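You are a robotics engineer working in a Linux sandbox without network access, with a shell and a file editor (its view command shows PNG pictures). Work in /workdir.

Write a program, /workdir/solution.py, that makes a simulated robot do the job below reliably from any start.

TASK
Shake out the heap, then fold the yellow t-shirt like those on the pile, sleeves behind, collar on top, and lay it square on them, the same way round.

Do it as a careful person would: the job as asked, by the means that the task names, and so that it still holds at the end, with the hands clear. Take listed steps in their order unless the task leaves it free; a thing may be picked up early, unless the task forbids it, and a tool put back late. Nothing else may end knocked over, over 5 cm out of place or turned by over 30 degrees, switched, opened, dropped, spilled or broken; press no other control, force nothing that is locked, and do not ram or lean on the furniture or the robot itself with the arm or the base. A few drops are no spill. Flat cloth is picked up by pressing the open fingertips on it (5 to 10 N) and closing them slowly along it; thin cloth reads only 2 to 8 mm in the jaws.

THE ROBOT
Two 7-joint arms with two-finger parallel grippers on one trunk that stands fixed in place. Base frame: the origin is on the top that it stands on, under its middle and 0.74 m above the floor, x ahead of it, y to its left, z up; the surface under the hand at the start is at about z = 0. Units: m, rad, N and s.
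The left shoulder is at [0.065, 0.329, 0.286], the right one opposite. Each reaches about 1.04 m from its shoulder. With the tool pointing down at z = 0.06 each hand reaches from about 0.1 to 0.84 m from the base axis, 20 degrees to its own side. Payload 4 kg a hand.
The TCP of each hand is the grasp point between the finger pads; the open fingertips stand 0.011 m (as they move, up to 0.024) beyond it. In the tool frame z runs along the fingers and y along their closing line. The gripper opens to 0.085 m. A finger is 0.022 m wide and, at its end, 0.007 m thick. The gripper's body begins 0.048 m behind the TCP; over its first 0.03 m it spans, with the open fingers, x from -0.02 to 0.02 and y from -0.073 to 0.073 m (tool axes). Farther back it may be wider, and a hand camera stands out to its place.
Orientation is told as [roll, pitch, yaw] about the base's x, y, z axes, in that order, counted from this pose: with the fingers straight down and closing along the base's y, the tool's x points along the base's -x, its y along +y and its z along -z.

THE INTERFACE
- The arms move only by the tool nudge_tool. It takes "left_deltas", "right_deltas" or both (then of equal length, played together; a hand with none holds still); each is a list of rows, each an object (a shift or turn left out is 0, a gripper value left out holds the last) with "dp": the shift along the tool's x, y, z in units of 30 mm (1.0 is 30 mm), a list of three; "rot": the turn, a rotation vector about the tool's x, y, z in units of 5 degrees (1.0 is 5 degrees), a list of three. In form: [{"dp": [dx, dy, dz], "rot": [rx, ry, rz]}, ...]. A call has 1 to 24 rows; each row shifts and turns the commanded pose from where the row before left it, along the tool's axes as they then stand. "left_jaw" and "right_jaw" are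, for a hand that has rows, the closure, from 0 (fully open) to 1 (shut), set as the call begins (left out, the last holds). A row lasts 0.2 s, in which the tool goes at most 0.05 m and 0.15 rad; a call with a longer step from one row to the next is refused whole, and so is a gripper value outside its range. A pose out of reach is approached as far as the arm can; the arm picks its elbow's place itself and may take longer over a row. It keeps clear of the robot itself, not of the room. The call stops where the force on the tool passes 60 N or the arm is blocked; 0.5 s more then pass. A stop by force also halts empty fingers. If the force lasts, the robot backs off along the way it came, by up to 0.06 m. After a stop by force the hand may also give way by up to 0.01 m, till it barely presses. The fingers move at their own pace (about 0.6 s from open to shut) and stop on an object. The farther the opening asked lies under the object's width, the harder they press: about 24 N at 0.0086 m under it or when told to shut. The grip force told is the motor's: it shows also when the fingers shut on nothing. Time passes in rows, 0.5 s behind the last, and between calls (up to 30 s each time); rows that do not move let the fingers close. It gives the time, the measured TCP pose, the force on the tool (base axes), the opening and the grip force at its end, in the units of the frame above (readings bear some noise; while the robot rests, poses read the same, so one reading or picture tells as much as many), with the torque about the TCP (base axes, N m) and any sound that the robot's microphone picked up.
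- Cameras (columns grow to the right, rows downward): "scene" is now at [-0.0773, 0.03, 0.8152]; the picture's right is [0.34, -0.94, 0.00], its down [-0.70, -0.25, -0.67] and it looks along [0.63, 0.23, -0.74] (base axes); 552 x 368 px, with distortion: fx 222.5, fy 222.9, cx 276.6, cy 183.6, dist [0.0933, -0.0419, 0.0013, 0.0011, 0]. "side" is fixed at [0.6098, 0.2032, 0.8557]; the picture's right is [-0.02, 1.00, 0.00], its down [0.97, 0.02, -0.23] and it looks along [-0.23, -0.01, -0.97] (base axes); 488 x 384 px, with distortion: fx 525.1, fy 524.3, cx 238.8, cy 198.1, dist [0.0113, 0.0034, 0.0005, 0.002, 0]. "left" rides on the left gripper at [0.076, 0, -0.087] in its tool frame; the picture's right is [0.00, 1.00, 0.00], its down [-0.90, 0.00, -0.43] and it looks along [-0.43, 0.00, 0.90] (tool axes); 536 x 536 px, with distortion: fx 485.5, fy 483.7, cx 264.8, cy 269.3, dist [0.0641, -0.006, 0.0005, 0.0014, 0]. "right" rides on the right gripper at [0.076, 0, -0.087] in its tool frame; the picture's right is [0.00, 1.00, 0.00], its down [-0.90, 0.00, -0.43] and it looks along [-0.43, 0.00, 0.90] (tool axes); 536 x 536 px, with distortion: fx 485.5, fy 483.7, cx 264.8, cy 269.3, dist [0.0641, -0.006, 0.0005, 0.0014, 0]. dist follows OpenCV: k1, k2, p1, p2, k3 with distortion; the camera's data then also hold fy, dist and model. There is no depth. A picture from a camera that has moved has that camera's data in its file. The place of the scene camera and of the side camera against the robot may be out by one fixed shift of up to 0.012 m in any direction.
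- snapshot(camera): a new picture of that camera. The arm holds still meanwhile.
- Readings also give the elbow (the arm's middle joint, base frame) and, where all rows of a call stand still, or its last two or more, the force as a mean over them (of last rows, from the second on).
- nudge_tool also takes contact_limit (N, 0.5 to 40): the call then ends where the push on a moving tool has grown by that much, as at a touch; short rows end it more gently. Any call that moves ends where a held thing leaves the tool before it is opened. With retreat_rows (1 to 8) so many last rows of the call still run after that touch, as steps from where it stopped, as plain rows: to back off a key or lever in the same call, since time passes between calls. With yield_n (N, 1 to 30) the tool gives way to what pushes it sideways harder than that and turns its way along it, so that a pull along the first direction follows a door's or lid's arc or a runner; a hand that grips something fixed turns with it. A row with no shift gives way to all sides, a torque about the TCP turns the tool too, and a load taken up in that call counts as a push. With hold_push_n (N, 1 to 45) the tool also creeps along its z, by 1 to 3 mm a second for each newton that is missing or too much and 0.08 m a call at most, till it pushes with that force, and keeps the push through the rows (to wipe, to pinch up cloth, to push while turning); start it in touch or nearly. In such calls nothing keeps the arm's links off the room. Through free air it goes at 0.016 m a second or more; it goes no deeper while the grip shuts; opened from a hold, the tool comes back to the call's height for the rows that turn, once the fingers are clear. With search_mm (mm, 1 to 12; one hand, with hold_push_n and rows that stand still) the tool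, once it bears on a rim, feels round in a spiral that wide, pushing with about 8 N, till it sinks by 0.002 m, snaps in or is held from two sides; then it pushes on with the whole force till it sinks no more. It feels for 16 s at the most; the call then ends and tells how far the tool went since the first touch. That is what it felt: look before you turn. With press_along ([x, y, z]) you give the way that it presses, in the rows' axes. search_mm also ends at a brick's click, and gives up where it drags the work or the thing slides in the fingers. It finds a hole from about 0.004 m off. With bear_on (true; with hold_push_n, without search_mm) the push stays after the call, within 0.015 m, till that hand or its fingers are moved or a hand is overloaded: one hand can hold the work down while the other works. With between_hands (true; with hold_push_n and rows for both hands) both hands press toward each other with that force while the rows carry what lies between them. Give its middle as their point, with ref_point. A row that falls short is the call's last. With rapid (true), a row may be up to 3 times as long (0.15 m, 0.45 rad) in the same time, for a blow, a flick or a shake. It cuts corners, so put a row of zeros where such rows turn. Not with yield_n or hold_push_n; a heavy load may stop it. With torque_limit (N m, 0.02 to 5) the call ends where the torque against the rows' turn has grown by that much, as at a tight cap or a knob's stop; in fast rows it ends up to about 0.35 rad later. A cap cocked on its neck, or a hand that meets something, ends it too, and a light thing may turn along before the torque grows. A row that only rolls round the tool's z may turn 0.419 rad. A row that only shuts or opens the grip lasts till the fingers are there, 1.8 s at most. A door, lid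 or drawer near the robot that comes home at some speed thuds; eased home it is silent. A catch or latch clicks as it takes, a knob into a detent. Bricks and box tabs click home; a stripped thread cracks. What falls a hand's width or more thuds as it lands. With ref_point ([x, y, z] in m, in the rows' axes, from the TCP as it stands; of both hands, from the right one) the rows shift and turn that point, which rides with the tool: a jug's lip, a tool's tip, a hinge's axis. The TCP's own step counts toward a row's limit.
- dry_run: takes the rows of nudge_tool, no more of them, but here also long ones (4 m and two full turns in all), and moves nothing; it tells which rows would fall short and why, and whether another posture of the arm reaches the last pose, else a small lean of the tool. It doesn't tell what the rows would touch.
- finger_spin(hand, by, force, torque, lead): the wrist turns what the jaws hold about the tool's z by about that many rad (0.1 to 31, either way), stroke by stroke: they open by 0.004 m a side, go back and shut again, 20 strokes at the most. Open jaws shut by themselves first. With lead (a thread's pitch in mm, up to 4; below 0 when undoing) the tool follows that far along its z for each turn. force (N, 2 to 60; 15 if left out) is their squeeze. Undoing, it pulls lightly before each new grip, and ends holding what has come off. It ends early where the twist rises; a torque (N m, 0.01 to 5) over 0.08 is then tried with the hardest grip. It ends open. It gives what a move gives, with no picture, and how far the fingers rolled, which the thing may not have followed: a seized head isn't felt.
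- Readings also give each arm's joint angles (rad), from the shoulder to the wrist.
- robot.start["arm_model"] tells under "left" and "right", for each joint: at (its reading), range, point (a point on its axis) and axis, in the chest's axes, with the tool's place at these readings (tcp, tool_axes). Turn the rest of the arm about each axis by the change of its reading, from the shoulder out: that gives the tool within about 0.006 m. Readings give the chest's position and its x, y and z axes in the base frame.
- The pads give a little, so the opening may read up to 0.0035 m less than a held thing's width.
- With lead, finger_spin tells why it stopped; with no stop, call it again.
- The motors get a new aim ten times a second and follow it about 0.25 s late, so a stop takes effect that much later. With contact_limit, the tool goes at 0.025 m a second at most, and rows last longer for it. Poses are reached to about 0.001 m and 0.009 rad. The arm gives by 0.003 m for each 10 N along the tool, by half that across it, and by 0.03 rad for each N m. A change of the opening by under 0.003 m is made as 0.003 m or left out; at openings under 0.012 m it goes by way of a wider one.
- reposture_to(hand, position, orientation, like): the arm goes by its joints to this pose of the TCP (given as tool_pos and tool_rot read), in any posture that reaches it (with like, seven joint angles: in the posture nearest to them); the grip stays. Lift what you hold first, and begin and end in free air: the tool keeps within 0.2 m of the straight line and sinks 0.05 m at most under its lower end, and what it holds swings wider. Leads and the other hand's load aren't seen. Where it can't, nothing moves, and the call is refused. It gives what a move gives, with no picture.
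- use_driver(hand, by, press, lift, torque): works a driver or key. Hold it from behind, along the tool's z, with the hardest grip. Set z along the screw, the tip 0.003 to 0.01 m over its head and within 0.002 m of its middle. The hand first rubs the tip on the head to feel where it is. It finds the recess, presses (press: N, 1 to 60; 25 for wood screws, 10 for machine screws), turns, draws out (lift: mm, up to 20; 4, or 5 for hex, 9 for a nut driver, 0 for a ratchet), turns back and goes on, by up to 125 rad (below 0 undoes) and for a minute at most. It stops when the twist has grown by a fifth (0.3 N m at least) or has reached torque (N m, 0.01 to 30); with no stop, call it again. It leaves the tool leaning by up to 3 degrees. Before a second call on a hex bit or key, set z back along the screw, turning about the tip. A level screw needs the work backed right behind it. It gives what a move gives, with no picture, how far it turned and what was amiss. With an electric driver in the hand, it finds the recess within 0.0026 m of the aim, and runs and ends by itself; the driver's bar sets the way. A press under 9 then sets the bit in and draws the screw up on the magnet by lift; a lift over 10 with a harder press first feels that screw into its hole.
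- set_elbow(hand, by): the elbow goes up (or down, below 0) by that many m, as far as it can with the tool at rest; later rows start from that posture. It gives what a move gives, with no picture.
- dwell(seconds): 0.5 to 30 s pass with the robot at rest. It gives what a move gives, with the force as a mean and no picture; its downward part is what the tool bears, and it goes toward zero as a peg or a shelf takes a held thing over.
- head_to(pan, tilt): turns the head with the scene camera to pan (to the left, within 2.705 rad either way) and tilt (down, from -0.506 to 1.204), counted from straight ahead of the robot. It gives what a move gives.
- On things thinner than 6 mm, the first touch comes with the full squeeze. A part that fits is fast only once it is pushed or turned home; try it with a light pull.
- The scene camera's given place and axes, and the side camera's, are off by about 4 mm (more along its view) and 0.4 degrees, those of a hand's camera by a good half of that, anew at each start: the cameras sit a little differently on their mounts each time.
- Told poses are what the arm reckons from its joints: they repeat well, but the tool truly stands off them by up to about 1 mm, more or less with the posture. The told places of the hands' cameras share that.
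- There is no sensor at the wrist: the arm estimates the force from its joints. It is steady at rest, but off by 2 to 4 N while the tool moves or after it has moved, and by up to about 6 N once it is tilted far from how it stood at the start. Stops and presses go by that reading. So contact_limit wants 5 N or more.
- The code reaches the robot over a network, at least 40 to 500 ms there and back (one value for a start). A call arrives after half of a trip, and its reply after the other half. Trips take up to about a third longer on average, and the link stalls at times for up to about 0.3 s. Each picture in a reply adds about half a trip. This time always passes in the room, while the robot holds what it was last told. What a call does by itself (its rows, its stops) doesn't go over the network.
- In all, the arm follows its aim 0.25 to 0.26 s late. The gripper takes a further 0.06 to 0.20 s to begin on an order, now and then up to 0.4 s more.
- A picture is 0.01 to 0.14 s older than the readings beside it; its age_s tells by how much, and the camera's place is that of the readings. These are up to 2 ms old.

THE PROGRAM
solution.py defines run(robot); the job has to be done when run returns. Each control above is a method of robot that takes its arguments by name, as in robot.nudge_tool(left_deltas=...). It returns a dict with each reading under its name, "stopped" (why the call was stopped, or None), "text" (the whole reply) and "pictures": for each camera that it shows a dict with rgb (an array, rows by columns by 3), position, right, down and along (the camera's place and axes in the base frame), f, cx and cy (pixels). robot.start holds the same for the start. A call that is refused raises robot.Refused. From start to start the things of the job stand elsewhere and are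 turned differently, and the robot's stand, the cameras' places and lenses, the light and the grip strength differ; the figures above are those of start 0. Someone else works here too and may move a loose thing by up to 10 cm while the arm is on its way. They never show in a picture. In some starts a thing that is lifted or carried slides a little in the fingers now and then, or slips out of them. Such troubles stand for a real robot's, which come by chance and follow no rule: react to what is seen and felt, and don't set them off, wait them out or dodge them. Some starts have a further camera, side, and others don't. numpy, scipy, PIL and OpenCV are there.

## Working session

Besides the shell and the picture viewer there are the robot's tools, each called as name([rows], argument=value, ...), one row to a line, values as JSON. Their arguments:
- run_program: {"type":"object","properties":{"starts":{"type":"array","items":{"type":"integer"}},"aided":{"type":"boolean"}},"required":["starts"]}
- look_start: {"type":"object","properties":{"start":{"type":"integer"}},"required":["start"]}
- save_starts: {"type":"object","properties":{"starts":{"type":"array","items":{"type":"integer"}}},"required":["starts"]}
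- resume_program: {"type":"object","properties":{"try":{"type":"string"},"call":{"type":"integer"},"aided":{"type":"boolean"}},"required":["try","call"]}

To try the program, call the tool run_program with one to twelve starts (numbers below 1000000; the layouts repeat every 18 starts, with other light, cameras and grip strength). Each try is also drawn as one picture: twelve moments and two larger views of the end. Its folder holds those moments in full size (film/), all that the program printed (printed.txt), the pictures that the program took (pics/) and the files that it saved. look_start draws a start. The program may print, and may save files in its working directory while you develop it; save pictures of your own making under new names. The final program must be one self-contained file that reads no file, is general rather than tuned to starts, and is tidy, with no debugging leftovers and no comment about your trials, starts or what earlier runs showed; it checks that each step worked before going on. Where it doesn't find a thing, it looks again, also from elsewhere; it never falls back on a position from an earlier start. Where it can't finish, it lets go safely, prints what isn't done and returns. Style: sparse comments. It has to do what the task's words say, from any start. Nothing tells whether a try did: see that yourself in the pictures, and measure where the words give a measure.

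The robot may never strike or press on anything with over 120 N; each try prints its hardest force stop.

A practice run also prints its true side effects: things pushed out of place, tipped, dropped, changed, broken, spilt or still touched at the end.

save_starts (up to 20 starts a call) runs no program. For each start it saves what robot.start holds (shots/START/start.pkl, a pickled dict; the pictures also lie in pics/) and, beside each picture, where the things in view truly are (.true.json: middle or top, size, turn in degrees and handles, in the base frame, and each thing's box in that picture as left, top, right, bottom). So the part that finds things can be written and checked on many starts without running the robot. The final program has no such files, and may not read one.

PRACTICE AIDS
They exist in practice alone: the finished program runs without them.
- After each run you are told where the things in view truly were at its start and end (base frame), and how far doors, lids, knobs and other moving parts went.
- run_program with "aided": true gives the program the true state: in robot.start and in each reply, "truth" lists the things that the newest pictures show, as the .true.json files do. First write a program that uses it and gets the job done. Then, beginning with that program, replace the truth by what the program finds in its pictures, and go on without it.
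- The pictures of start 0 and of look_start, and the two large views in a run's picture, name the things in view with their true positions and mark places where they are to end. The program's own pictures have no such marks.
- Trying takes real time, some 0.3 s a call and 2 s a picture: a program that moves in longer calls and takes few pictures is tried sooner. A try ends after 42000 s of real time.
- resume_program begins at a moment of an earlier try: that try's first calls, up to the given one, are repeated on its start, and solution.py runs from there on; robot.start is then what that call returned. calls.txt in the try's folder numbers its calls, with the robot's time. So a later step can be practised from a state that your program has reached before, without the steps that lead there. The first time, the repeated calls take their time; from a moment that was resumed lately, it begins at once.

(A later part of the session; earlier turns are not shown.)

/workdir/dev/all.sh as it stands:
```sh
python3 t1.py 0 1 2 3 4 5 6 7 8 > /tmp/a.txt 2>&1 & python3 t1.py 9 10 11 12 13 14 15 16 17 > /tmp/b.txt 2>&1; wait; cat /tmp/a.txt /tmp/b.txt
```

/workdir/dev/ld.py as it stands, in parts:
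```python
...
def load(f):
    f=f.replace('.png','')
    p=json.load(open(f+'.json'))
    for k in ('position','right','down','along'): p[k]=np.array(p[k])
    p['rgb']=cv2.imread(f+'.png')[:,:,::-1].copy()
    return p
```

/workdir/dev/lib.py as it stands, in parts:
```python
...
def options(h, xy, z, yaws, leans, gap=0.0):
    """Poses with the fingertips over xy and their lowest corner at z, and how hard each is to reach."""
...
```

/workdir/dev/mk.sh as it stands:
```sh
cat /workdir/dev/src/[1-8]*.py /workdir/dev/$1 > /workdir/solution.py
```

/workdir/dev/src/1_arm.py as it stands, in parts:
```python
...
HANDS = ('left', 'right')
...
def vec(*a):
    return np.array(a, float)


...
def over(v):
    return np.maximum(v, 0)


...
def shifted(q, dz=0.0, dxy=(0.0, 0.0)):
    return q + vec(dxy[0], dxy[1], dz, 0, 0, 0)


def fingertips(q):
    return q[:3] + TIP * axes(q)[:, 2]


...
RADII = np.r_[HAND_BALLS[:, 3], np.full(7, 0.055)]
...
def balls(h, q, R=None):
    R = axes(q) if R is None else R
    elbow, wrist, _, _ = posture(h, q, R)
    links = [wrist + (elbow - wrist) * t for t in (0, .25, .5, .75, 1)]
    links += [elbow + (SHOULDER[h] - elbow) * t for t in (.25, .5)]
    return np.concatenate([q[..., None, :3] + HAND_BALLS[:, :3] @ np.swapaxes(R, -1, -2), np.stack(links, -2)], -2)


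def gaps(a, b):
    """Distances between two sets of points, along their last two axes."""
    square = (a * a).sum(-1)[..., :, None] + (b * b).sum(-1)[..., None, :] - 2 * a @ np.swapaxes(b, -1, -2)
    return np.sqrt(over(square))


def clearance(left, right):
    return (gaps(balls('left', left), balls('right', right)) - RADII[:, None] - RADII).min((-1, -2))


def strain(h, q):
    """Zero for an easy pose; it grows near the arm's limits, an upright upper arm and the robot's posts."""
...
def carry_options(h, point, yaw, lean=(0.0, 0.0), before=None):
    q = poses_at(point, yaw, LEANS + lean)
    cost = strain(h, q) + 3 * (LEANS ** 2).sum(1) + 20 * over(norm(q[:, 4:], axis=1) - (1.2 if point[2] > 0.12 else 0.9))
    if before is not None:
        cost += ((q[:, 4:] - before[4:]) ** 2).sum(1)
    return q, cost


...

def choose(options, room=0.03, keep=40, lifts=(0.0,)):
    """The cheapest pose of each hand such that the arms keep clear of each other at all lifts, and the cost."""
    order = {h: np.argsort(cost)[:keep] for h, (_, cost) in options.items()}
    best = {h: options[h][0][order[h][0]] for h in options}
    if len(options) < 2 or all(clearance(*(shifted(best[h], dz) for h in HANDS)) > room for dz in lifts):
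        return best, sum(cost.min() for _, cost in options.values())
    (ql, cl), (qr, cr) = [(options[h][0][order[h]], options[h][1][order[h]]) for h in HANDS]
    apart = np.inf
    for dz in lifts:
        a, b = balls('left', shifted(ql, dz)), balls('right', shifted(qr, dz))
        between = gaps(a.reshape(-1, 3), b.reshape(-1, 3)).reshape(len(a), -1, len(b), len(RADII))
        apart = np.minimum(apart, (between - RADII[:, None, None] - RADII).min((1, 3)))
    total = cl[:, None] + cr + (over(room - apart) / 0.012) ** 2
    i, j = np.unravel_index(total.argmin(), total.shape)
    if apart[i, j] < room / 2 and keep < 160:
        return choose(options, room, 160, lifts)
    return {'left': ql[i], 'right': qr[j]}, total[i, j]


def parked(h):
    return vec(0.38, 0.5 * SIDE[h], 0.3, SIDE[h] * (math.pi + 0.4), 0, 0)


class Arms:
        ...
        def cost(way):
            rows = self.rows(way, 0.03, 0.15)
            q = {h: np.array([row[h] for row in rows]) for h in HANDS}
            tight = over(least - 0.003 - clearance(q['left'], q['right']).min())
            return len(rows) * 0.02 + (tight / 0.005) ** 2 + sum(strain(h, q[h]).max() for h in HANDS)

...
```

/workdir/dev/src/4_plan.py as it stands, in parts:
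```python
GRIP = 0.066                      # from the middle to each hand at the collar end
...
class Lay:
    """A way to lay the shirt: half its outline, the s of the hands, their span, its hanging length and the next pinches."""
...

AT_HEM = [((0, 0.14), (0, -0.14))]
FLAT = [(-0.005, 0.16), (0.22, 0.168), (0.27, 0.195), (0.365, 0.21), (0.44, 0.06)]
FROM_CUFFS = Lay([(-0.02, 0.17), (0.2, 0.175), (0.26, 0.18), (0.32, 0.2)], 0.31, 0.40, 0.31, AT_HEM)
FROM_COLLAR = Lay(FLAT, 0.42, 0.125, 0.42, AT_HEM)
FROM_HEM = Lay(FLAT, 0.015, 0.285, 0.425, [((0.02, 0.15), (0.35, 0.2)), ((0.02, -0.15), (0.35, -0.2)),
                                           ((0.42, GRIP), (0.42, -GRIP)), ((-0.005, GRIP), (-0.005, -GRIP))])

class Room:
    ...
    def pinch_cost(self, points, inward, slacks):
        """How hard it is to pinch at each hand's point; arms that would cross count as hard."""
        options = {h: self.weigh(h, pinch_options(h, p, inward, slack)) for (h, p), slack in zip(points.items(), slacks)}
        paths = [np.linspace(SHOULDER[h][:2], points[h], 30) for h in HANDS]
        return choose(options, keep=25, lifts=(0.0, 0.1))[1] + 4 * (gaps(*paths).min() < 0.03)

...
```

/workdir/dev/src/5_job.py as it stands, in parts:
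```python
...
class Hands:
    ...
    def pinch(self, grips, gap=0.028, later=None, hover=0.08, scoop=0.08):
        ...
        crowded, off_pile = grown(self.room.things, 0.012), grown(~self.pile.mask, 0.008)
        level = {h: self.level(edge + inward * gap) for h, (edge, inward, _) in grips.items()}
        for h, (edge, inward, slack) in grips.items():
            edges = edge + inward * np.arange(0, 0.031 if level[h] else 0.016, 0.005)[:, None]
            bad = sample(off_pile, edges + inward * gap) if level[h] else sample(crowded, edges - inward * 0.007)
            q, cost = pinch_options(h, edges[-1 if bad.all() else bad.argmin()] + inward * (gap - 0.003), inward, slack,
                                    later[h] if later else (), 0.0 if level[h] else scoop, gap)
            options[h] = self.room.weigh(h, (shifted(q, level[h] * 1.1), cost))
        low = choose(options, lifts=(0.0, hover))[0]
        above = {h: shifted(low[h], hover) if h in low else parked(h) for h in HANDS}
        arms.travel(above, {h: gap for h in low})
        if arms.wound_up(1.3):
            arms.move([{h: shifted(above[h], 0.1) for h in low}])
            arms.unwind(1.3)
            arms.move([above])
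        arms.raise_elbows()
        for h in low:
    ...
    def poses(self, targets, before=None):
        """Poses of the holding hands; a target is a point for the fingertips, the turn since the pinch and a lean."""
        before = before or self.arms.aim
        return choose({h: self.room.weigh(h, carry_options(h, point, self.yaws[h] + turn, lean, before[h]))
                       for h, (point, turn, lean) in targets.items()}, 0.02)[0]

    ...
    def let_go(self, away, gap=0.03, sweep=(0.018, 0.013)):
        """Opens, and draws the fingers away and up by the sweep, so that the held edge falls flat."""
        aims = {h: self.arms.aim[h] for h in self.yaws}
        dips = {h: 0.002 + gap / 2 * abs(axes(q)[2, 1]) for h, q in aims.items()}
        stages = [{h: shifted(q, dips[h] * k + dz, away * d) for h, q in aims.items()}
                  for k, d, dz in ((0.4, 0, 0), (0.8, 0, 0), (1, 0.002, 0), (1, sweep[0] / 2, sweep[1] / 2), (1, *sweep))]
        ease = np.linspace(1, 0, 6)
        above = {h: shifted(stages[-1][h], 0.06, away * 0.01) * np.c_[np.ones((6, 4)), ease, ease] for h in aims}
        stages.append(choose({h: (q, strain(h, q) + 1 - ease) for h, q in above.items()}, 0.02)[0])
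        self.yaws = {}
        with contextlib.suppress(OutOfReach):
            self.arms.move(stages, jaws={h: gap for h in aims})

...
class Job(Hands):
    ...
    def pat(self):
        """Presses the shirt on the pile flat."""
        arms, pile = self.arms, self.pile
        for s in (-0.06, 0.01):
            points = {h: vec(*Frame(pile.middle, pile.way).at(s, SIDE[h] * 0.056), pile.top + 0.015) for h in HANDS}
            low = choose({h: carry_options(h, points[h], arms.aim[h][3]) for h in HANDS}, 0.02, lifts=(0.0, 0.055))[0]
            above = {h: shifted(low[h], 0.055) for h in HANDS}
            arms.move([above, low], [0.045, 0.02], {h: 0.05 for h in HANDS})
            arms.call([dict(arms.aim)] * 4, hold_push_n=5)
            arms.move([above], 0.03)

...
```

```bash
cd /workdir/dev; cp -r src old/src011b; python3 - <<'E'
import re
def sub(f,a,b):
    s=open(f).read(); assert s.count(a)==1,(f,a,s.count(a)); open(f,'w').write(s.replace(a,b))
s=open('src/1_arm.py').read()
i=s.index('def choose('); j=s.index('def parked(')
s=s[:i]+'''def choose(options, room=0.03, keep=40, lift=0.0, before=None):
    """The cheapest pose of each hand, and the cost; the arms keep clear there, when lifted and on the way from before."""
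    def passed(h, q):
        return [q] + ([shifted(q, lift)] if lift else []) + ([(q + before[h]) / 2] if before else [])

    order = {h: np.argsort(cost)[:keep] for h, (_, cost) in options.items()}
    best = {h: options[h][0][order[h][0]] for h in options}
    if len(options) < 2 or clearance(*(np.array(passed(h, best[h])) for h in HANDS)).min() > room:
        return best, sum(cost.min() for _, cost in options.values())
    (ql, cl), (qr, cr) = [(options[h][0][order[h]], options[h][1][order[h]]) for h in HANDS]
    apart = np.inf
    for left, right in zip(passed('left', ql), passed('right', qr)):
        a, b = balls('left', left), balls('right', right)
        between = gaps(a.reshape(-1, 3), b.reshape(-1, 3)).reshape(len(a), -1, len(b), len(RADII))
        apart = np.minimum(apart, (between - RADII[:, None, None] - RADII).min((1, 3)))
    total = cl[:, None] + cr + (over(room - apart) / 0.012) ** 2
    i, j = np.unravel_index(total.argmin(), total.shape)
    if apart[i, j] < room / 2 and keep < 160:
        return choose(options, room, 160, lift, before)
    return {'left': ql[i], 'right': qr[j]}, total[i, j]


'''+s[j:]
open('src/1_arm.py','w').write(s)
sub('src/4_plan.py','keep=25, lifts=(0.0, 0.1))','keep=25, lift=0.1)')
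sub('src/4_plan.py','FROM_COLLAR = Lay(FLAT, 0.42, 0.125, 0.42, AT_HEM)','FROM_COLLAR = Lay(FLAT, 0.42, 0.125, 0.42, AT_HEM + AT_COLLAR)')
sub('src/4_plan.py','AT_HEM = [((0, 0.14), (0, -0.14))]\n','AT_HEM = [((0, 0.14), (0, -0.14))]\nAT_COLLAR = [((0.42, GRIP), (0.42, -GRIP))]\n')
sub('src/4_plan.py','''((0.42, GRIP), (0.42, -GRIP)), ((-0.005, GRIP), (-0.005, -GRIP))])''','''*AT_COLLAR, ((-0.005, GRIP), (-0.005, -GRIP))])''')
sub('src/5_job.py','low = choose(options, lifts=(0.0, hover))[0]','low = choose(options, lift=hover)[0]')
sub('src/5_job.py','for h, (point, turn, lean) in targets.items()}, 0.02)[0]','for h, (point, turn, lean) in targets.items()}, 0.02, before=before)[0]')
sub('src/5_job.py','''        ease = np.linspace(1, 0, 6)
        above = {h: shifted(stages[-1][h], 0.06, away * 0.01) * np.c_[np.ones((6, 4)), ease, ease] for h in aims}
        stages.append(choose({h: (q, strain(h, q) + 1 - ease) for h, q in above.items()}, 0.02)[0])
''','''        stages.append(self.poses({h: (fingertips(q) + vec(*away * 0.01, 0.055), q[3] - self.yaws[h], q[4:])
                                  for h, q in stages[-1].items()}, stages[-1]))
''')
sub('src/5_job.py','''            low = choose({h: carry_options(h, points[h], arms.aim[h][3]) for h in HANDS}, 0.02, lifts=(0.0, 0.055))[0]''',
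'''            low = choose({h: carry_options(h, points[h], arms.aim[h][3]) for h in HANDS}, 0.02, lift=0.055, before=arms.aim)[0]''')
E
sh mk.sh x3.py; time sh all.sh | cut -c1-200; python3 - <<'E'
import pickle; s=pickle.load(open('/workdir/shots/0/start.pkl','rb')); m=s['arm_model']['left']; print([ (j['range']) for j in m['joints']] if 'joints' in m else m.keys())
E
```

```text
0 layout 0 sim 202 s, cpu 20 s unwinds ['10', '0', '0', '2'] 
1 layout 1 sim 192 s, cpu 36 s unwinds ['6', '0', '0', '2'] 
60 [84.5|16] nudge fold/fold/attempt/attempt/logged/<lambda>/fold_across/pinch/pinch/travel 9  WARN clearance 0.009
2 layout 2 sim 201 s, cpu 54 s unwinds ['10', '0', '0', '2'] 
97 [137.1|31] nudge stack/stack/see_packet/see_packet/see_cloth/see_cloth/look/travel 11  WARN clearance 0.006
3 layout 3 sim 206 s, cpu 17 s unwinds ['10', '0', '4', '2'] 
4 layout 4 sim 201 s, cpu 33 s unwinds ['7', '0', '5', '2'] 
5 layout 5 sim 202 s, cpu 17 s unwinds ['10', '0', '2', '2'] 
6 layout 6 sim 210 s, cpu 31 s unwinds ['13', '0', '2', '2'] 
7 layout 7 sim 208 s, cpu 30 s unwinds ['11', '0', '2', '2'] 
8 layout 8 sim 198 s, cpu 62 s unwinds ['6', '0', '1', '2'] 
118 [169.2|52] nudge spread/spread/lay_from_collar/lay_out/lay/lay/let_go 8  WARN clearance 0.004
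133 [193.6|61] nudge spread/spread/lay_from_hem/lay/lay 23  WARN clearance 0.010
9 layout 9 sim 201 s, cpu 20 s unwinds ['9', '0', '2', '2'] 
10 layout 10 sim 198 s, cpu 36 s unwinds ['8', '0', '1', '2'] 
11 layout 11 sim 200 s, cpu 43 s unwinds ['10', '0', '2', '2'] 
12 layout 12 sim 201 s, cpu 20 s unwinds ['9', '0', '3', '2'] 
13 layout 13 sim 200 s, cpu 22 s unwinds ['7', '0', '5', '2'] 
14 layout 14 sim 198 s, cpu 22 s unwinds ['8', '0', '1', '2'] 
15 layout 15 sim 194 s, cpu 40 s unwinds ['8', '0', '1', '2'] 
16 layout 16 sim 207 s, cpu 51 s unwinds ['10', '0', '2', '2'] 
17 layout 17 sim 211 s, cpu 49 s unwinds ['10', '0', '3', '2'] 
dict_keys(['at', 'range', 'point', 'axis', 'slides', 'tcp', 'tool_axes'])
real	5m4.856s
user	8m29.437s
sys	1m27.757s
```

run_program(starts=[252,253,254,255,256,258,259,260,261,262,263,266], aided=true)

```text
start 252: the program ran to its end; ended at 390 s after 187 calls; force stops 0; side effects: ws tee is still touched; picture: runs/012_start252/film.png
truly, at the start (base frame, m): yellow t-shirt middle [0.596, 0.236, 0.032], its own corners (two of the hem, then the upper outer ends) [[0.518, 0.221, 0.001], [0.588, 0.239, 0.001], [0.659, 0.146, 0.001], [0.53, 0.305, 0.001]], the middle of its top edge [0.682, 0.226, 0.005], 21% lying open; folded blue t-shirt middle [0.349, -0.026, 0.041], turned -63.0 degrees; folded red t-shirt middle [0.352, -0.033, 0.02], turned -65.0 degrees; washing board middle [0.351, -0.028, 0.005], turned -64.0 degrees; purple towel middle [0.598, 0.523, 0.016], its own corners [[0.53, 0.397, 0.001], [0.693, 0.419, 0.012], [0.653, 0.626, 0.001], [0.509, 0.628, 0.001]], 29% lying open
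truly, at the end (base frame, m): yellow t-shirt middle [0.239, 0.428, 0.009], its own corners (two of the hem, then the upper outer ends) [[0.386, 0.216, 0.002], [0.343, 0.46, 0.013], [0.204, 0.618, 0.025], [0.138, 0.271, 0.013]], the middle of its top edge [0.2, 0.521, 0.024], 64% lying open

start 253: the program ran to its end; ended at 398 s after 157 calls; force stops 0; side effects: none; picture: runs/012_start253/film.png
truly, at the start (base frame, m): yellow t-shirt middle [0.505, 0.145, 0.032], its own corners (two of the hem, then the upper outer ends) [[0.46, 0.21, 0.001], [0.505, 0.152, 0.001], [0.447, 0.051, 0.001], [0.542, 0.232, 0.001]], the middle of its top edge [0.53, 0.061, 0.005], 20% lying open; purple towel middle [0.722, 0.301, 0.016], its own corners [[0.585, 0.259, 0.001], [0.716, 0.16, 0.012], [0.833, 0.335, 0.001], [0.733, 0.438, 0.001]], 29% lying open; folded blue t-shirt middle [0.195, 0.133, 0.041], turned -115.0 degrees; folded red t-shirt middle [0.195, 0.128, 0.02], turned -116.0 degrees; washing board middle [0.194, 0.131, 0.005], turned -116.0 degrees
truly, at the end (base frame, m): yellow t-shirt middle [0.423, 0.45, 0.017], its own corners (two of the hem, then the upper outer ends) [[0.548, 0.395, 0.003], [0.464, 0.367, 0.01], [0.482, 0.423, 0.041], [0.415, 0.55, 0.001]], the middle of its top edge [0.275, 0.523, 0.017], 37% lying open

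start 254: the program ran to its end; ended at 302 s after 135 calls; force stops 0; side effects: none; picture: runs/012_start254/film.png
truly, at the start (base frame, m): yellow t-shirt middle [0.588, -0.22, 0.032], its own corners (two of the hem, then the upper outer ends) [[0.577, -0.142, 0.001], [0.591, -0.213, 0.001], [0.495, -0.279, 0.001], [0.66, -0.158, 0.001]], the middle of its top edge [0.574, -0.306, 0.005], 21% lying open; folded blue t-shirt middle [0.296, -0.019, 0.041], turned 156.0 degrees; folded red t-shirt middle [0.295, -0.017, 0.02], turned 154.0 degrees; washing board middle [0.293, -0.019, 0.005], turned 155.0 degrees
truly, at the end (base frame, m): yellow t-shirt middle [0.402, 0.064, 0.037], its own corners (two of the hem, then the upper outer ends) [[0.588, -0.047, 0.002], [0.589, 0.198, 0.008], [0.285, 0.12, 0.03], [0.313, 0.102, 0.033]], the middle of its top edge [0.282, -0.006, 0.081], 44% lying open; folded blue t-shirt middle [0.289, -0.039, 0.041], turned 158.0 degrees; folded red t-shirt middle [0.295, -0.018, 0.02], turned 154.0 degrees; washing board middle [0.293, -0.019, 0.005], turned 155.0 degrees

start 255: the program ran to its end; ended at 388 s after 179 calls; force stops 0; side effects: none; picture: runs/012_start255/film.png
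truly, at the start (base frame, m): yellow t-shirt middle [0.502, 0.165, 0.032], its own corners (two of the hem, then the upper outer ends) [[0.423, 0.171, 0.001], [0.496, 0.169, 0.001], [0.537, 0.06, 0.001], [0.459, 0.249, 0.001]], the middle of its top edge [0.582, 0.13, 0.005], 20% lying open; folded blue t-shirt middle [0.254, -0.148, 0.041], turned -88.0 degrees; folded red t-shirt middle [0.257, -0.151, 0.02], turned -89.0 degrees; washing board middle [0.254, -0.15, 0.005], turned -89.0 degrees; purple towel middle [0.498, 0.424, 0.016], its own corners [[0.43, 0.297, 0.001], [0.593, 0.319, 0.012], [0.553, 0.526, 0.001], [0.409, 0.528, 0.001]], 29% lying open
truly, at the end (base frame, m): yellow t-shirt middle [0.425, 0.038, 0.012], its own corners (two of the hem, then the upper outer ends) [[0.246, 0.131, 0.005], [0.247, 0.133, 0.002], [0.536, 0.124, 0.005], [0.519, -0.01, 0.009]], the middle of its top edge [0.594, -0.092, 0.002], 54% lying open

start 256: the program ran to its end; ended at 388 s after 169 calls; force stops 0; side effects: none; picture: runs/012_start256/film.png
truly, at the start (base frame, m): yellow t-shirt middle [0.593, 0.155, 0.032], its own corners (two of the hem, then the upper outer ends) [[0.515, 0.143, 0.001], [0.586, 0.158, 0.001], [0.652, 0.062, 0.001], [0.53, 0.226, 0.001]], the middle of its top edge [0.679, 0.141, 0.005], 21% lying open; folded blue t-shirt middle [0.332, -0.181, 0.041], turned -64.0 degrees; folded red t-shirt middle [0.335, -0.188, 0.02], turned -66.0 degrees; washing board middle [0.333, -0.183, 0.005], turned -65.0 degrees; purple towel middle [0.598, 0.423, 0.016], its own corners [[0.53, 0.297, 0.001], [0.693, 0.319, 0.012], [0.653, 0.526, 0.001], [0.509, 0.528, 0.001]], 29% lying open
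truly, at the end (base frame, m): yellow t-shirt middle [0.425, 0.143, 0.006], its own corners (two of the hem, then the upper outer ends) [[0.651, 0.142, 0.024], [0.523, -0.101, 0.009], [0.233, 0.019, 0.01], [0.457, 0.277, 0.001]], the middle of its top edge [0.262, 0.263, 0.002], 89% lying open

start 258: the program ran to its end; ended at 388 s after 163 calls; force stops 0; side effects: none; picture: runs/012_start258/film.png
truly, at the start (base frame, m): yellow t-shirt middle [0.563, 0.059, 0.032], its own corners (two of the hem, then the upper outer ends) [[0.484, 0.054, 0.001], [0.556, 0.063, 0.001], [0.613, -0.039, 0.001], [0.507, 0.136, 0.001]], the middle of its top edge [0.647, 0.037, 0.005], 21% lying open; folded blue t-shirt middle [0.333, -0.216, 0.041], turned -77.0 degrees; purple towel middle [0.598, 0.324, 0.016], its own corners [[0.53, 0.197, 0.001], [0.693, 0.219, 0.012], [0.653, 0.426, 0.001], [0.509, 0.428, 0.001]], 29% lying open; folded red t-shirt middle [0.337, -0.214, 0.02], turned -79.0 degrees; washing board middle [0.334, -0.218, 0.005], turned -78.0 degrees
truly, at the end (base frame, m): yellow t-shirt middle [0.224, 0.371, 0.009], its own corners (two of the hem, then the upper outer ends) [[0.2, 0.139, 0.002], [0.294, 0.21, 0.002], [0.21, 0.534, 0.002], [0.383, 0.364, 0.007]], the middle of its top edge [0.189, 0.518, 0.041], 57% lying open
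truly, parts that move: noodle machine crank turns from 0 (shut) to 360 (open) degrees: 0 at the start, 0 to 0 on the way, 0 at the end

start 259: the program ran to its end; ended at 382 s after 191 calls; force stops 0; side effects: none; picture: runs/012_start259/film.png
truly, at the start (base frame, m): yellow t-shirt middle [0.522, 0.073, 0.032], its own corners (two of the hem, then the upper outer ends) [[0.444, 0.058, 0.001], [0.515, 0.075, 0.001], [0.584, -0.019, 0.001], [0.457, 0.142, 0.001]], the middle of its top edge [0.608, 0.061, 0.005], 21% lying open; folded blue t-shirt middle [0.271, -0.215, 0.041], turned -80.0 degrees; folded red t-shirt middle [0.275, -0.214, 0.02], turned -81.0 degrees; washing board middle [0.272, -0.218, 0.005], turned -80.0 degrees; purple towel middle [0.548, 0.324, 0.016], its own corners [[0.48, 0.197, 0.001], [0.643, 0.219, 0.012], [0.603, 0.426, 0.001], [0.459, 0.428, 0.001]], 29% lying open
truly, at the end (base frame, m): yellow t-shirt middle [0.342, -0.072, 0.017], its own corners (two of the hem, then the upper outer ends) [[0.242, 0.044, 0.005], [0.164, -0.032, 0.002], [0.454, -0.037, 0.001], [0.358, 0.063, 0.005]], the middle of its top edge [0.462, -0.173, 0.002], 32% lying open
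truly, parts that move: noodle machine crank turns from 0 (shut) to 360 (open) degrees: 0 at the start, 0 to 0 on the way, 0 at the end

start 260: the program ran to its end; ended at 381 s after 146 calls; force stops 0; side effects: none; picture: runs/012_start260/film.png
truly, at the start (base frame, m): yellow t-shirt middle [0.568, -0.01, 0.032], its own corners (two of the hem, then the upper outer ends) [[0.489, -0.001, 0.001], [0.561, -0.006, 0.001], [0.599, -0.116, 0.001], [0.526, 0.075, 0.001]], the middle of its top edge [0.646, -0.047, 0.005], 21% lying open; folded blue t-shirt middle [0.35, -0.243, 0.041], turned -68.0 degrees; folded red t-shirt middle [0.354, -0.248, 0.02], turned -69.0 degrees; washing board middle [0.352, -0.245, 0.005], turned -68.0 degrees; purple towel middle [0.598, 0.273, 0.016], its own corners [[0.53, 0.147, 0.001], [0.693, 0.169, 0.012], [0.653, 0.376, 0.001], [0.509, 0.378, 0.001]], 29% lying open
truly, at the end (base frame, m): yellow t-shirt middle [0.278, 0.157, 0.011], its own corners (two of the hem, then the upper outer ends) [[0.363, -0.054, 0.002], [0.272, 0.029, 0.002], [0.197, 0.177, 0.028], [0.426, 0.188, 0.019]], the middle of its top edge [0.244, 0.304, 0.028], 55% lying open
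truly, parts that move: noodle machine crank turns from 0 (shut) to 360 (open) degrees: 0 at the start, 0 to 0 on the way, 0 at the end

start 261: the program ran to its end; ended at 397 s after 181 calls; force stops 0; side effects: none; picture: runs/012_start261/film.png
truly, at the start (base frame, m): yellow t-shirt middle [0.51, 0.068, 0.032], its own corners (two of the hem, then the upper outer ends) [[0.431, 0.067, 0.001], [0.504, 0.072, 0.001], [0.555, -0.033, 0.001], [0.459, 0.147, 0.001]], the middle of its top edge [0.593, 0.041, 0.005], 21% lying open; folded blue t-shirt middle [0.284, -0.182, 0.041], turned -107.0 degrees; folded red t-shirt middle [0.283, -0.188, 0.02], turned -108.0 degrees; washing board middle [0.283, -0.184, 0.005], turned -108.0 degrees; purple towel middle [0.548, 0.323, 0.016], its own corners [[0.48, 0.197, 0.001], [0.643, 0.219, 0.012], [0.603, 0.426, 0.001], [0.459, 0.428, 0.001]], 29% lying open
truly, at the end (base frame, m): yellow t-shirt middle [0.423, -0.021, 0.006], its own corners (two of the hem, then the upper outer ends) [[0.184, -0.028, 0.031], [0.278, 0.189, 0.004], [0.623, 0.126, 0.008], [0.466, -0.056, 0.001]], the middle of its top edge [0.575, -0.134, 0.011], 77% lying open
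truly, parts that move: noodle machine crank turns from 0 (shut) to 360 (open) degrees: 0 at the start, 0 to 0 on the way, 0 at the end

start 262: the program ran to its end; ended at 376 s after 171 calls; force stops 0; side effects: none; picture: runs/012_start262/film.png
truly, at the start (base frame, m): yellow t-shirt middle [0.595, 0.055, 0.032], its own corners (two of the hem, then the upper outer ends) [[0.517, 0.068, 0.001], [0.589, 0.06, 0.001], [0.622, -0.052, 0.001], [0.558, 0.142, 0.001]], the middle of its top edge [0.672, 0.015, 0.005], 21% lying open; folded blue t-shirt middle [0.337, -0.235, 0.041], turned -72.0 degrees; folded red t-shirt middle [0.341, -0.236, 0.02], turned -73.0 degrees; washing board middle [0.338, -0.237, 0.005], turned -73.0 degrees; purple towel middle [0.598, 0.323, 0.016], its own corners [[0.53, 0.197, 0.001], [0.693, 0.219, 0.012], [0.653, 0.426, 0.001], [0.509, 0.428, 0.001]], 29% lying open
truly, at the end (base frame, m): yellow t-shirt middle [0.428, 0.04, 0.005], its own corners (two of the hem, then the upper outer ends) [[0.687, 0.114, 0.004], [0.593, -0.16, 0.016], [0.297, -0.073, 0.001], [0.414, 0.243, 0.001]], the middle of its top edge [0.242, 0.106, 0.002], 90% lying open
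truly, parts that move: noodle machine crank turns from 0 (shut) to 360 (open) degrees: 0 at the start, 0 to 0 on the way, 0 at the end

start 263: the program ran to its end; ended at 397 s after 162 calls; force stops 0; side effects: none; picture: runs/012_start263/film.png
truly, at the start (base frame, m): yellow t-shirt middle [0.542, 0.046, 0.032], its own corners (two of the hem, then the upper outer ends) [[0.47, 0.012, 0.001], [0.535, 0.046, 0.001], [0.625, -0.028, 0.001], [0.463, 0.097, 0.001]], the middle of its top edge [0.629, 0.056, 0.005], 20% lying open; folded blue t-shirt middle [0.333, -0.255, 0.041], turned -88.0 degrees; folded red t-shirt middle [0.337, -0.258, 0.02], turned -89.0 degrees; washing board middle [0.333, -0.257, 0.005], turned -88.0 degrees; purple towel middle [0.598, 0.324, 0.016], its own corners [[0.53, 0.197, 0.001], [0.693, 0.219, 0.012], [0.653, 0.426, 0.001], [0.509, 0.428, 0.001]], 29% lying open
truly, at the end (base frame, m): yellow t-shirt middle [0.392, 0.013, 0.01], its own corners (two of the hem, then the upper outer ends) [[0.587, 0.144, 0.013], [0.36, 0.255, 0.002], [0.436, -0.077, 0.025], [0.476, 0.014, 0.007]], the middle of its top edge [0.285, -0.071, 0.035], 50% lying open
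truly, parts that move: noodle machine crank turns from 0 (shut) to 360 (open) degrees: 0 at the start, 0 to 0 on the way, 0 at the end

start 266: the program ran to its end; ended at 380 s after 164 calls; force stops 0; side effects: none; picture: runs/012_start266/film.png
truly, at the start (base frame, m): yellow t-shirt middle [0.479, 0.248, 0.032], its own corners (two of the hem, then the upper outer ends) [[0.402, 0.228, 0.001], [0.472, 0.25, 0.001], [0.546, 0.16, 0.001], [0.411, 0.313, 0.001]], the middle of its top edge [0.566, 0.241, 0.005], 20% lying open; folded blue t-shirt middle [0.223, -0.025, 0.041], turned -87.0 degrees; folded red t-shirt middle [0.228, -0.027, 0.02], turned -88.0 degrees; washing board middle [0.224, -0.027, 0.005], turned -87.0 degrees; purple towel middle [0.498, 0.523, 0.016], its own corners [[0.43, 0.397, 0.001], [0.593, 0.419, 0.012], [0.553, 0.626, 0.001], [0.409, 0.628, 0.001]], 29% lying open
truly, at the end (base frame, m): yellow t-shirt middle [0.358, 0.253, 0.008], its own corners (two of the hem, then the upper outer ends) [[0.582, 0.293, 0.002], [0.518, 0.076, 0.005], [0.228, 0.129, 0.012], [0.318, 0.395, 0.001]], the middle of its top edge [0.207, 0.298, 0.005], 77% lying open
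```

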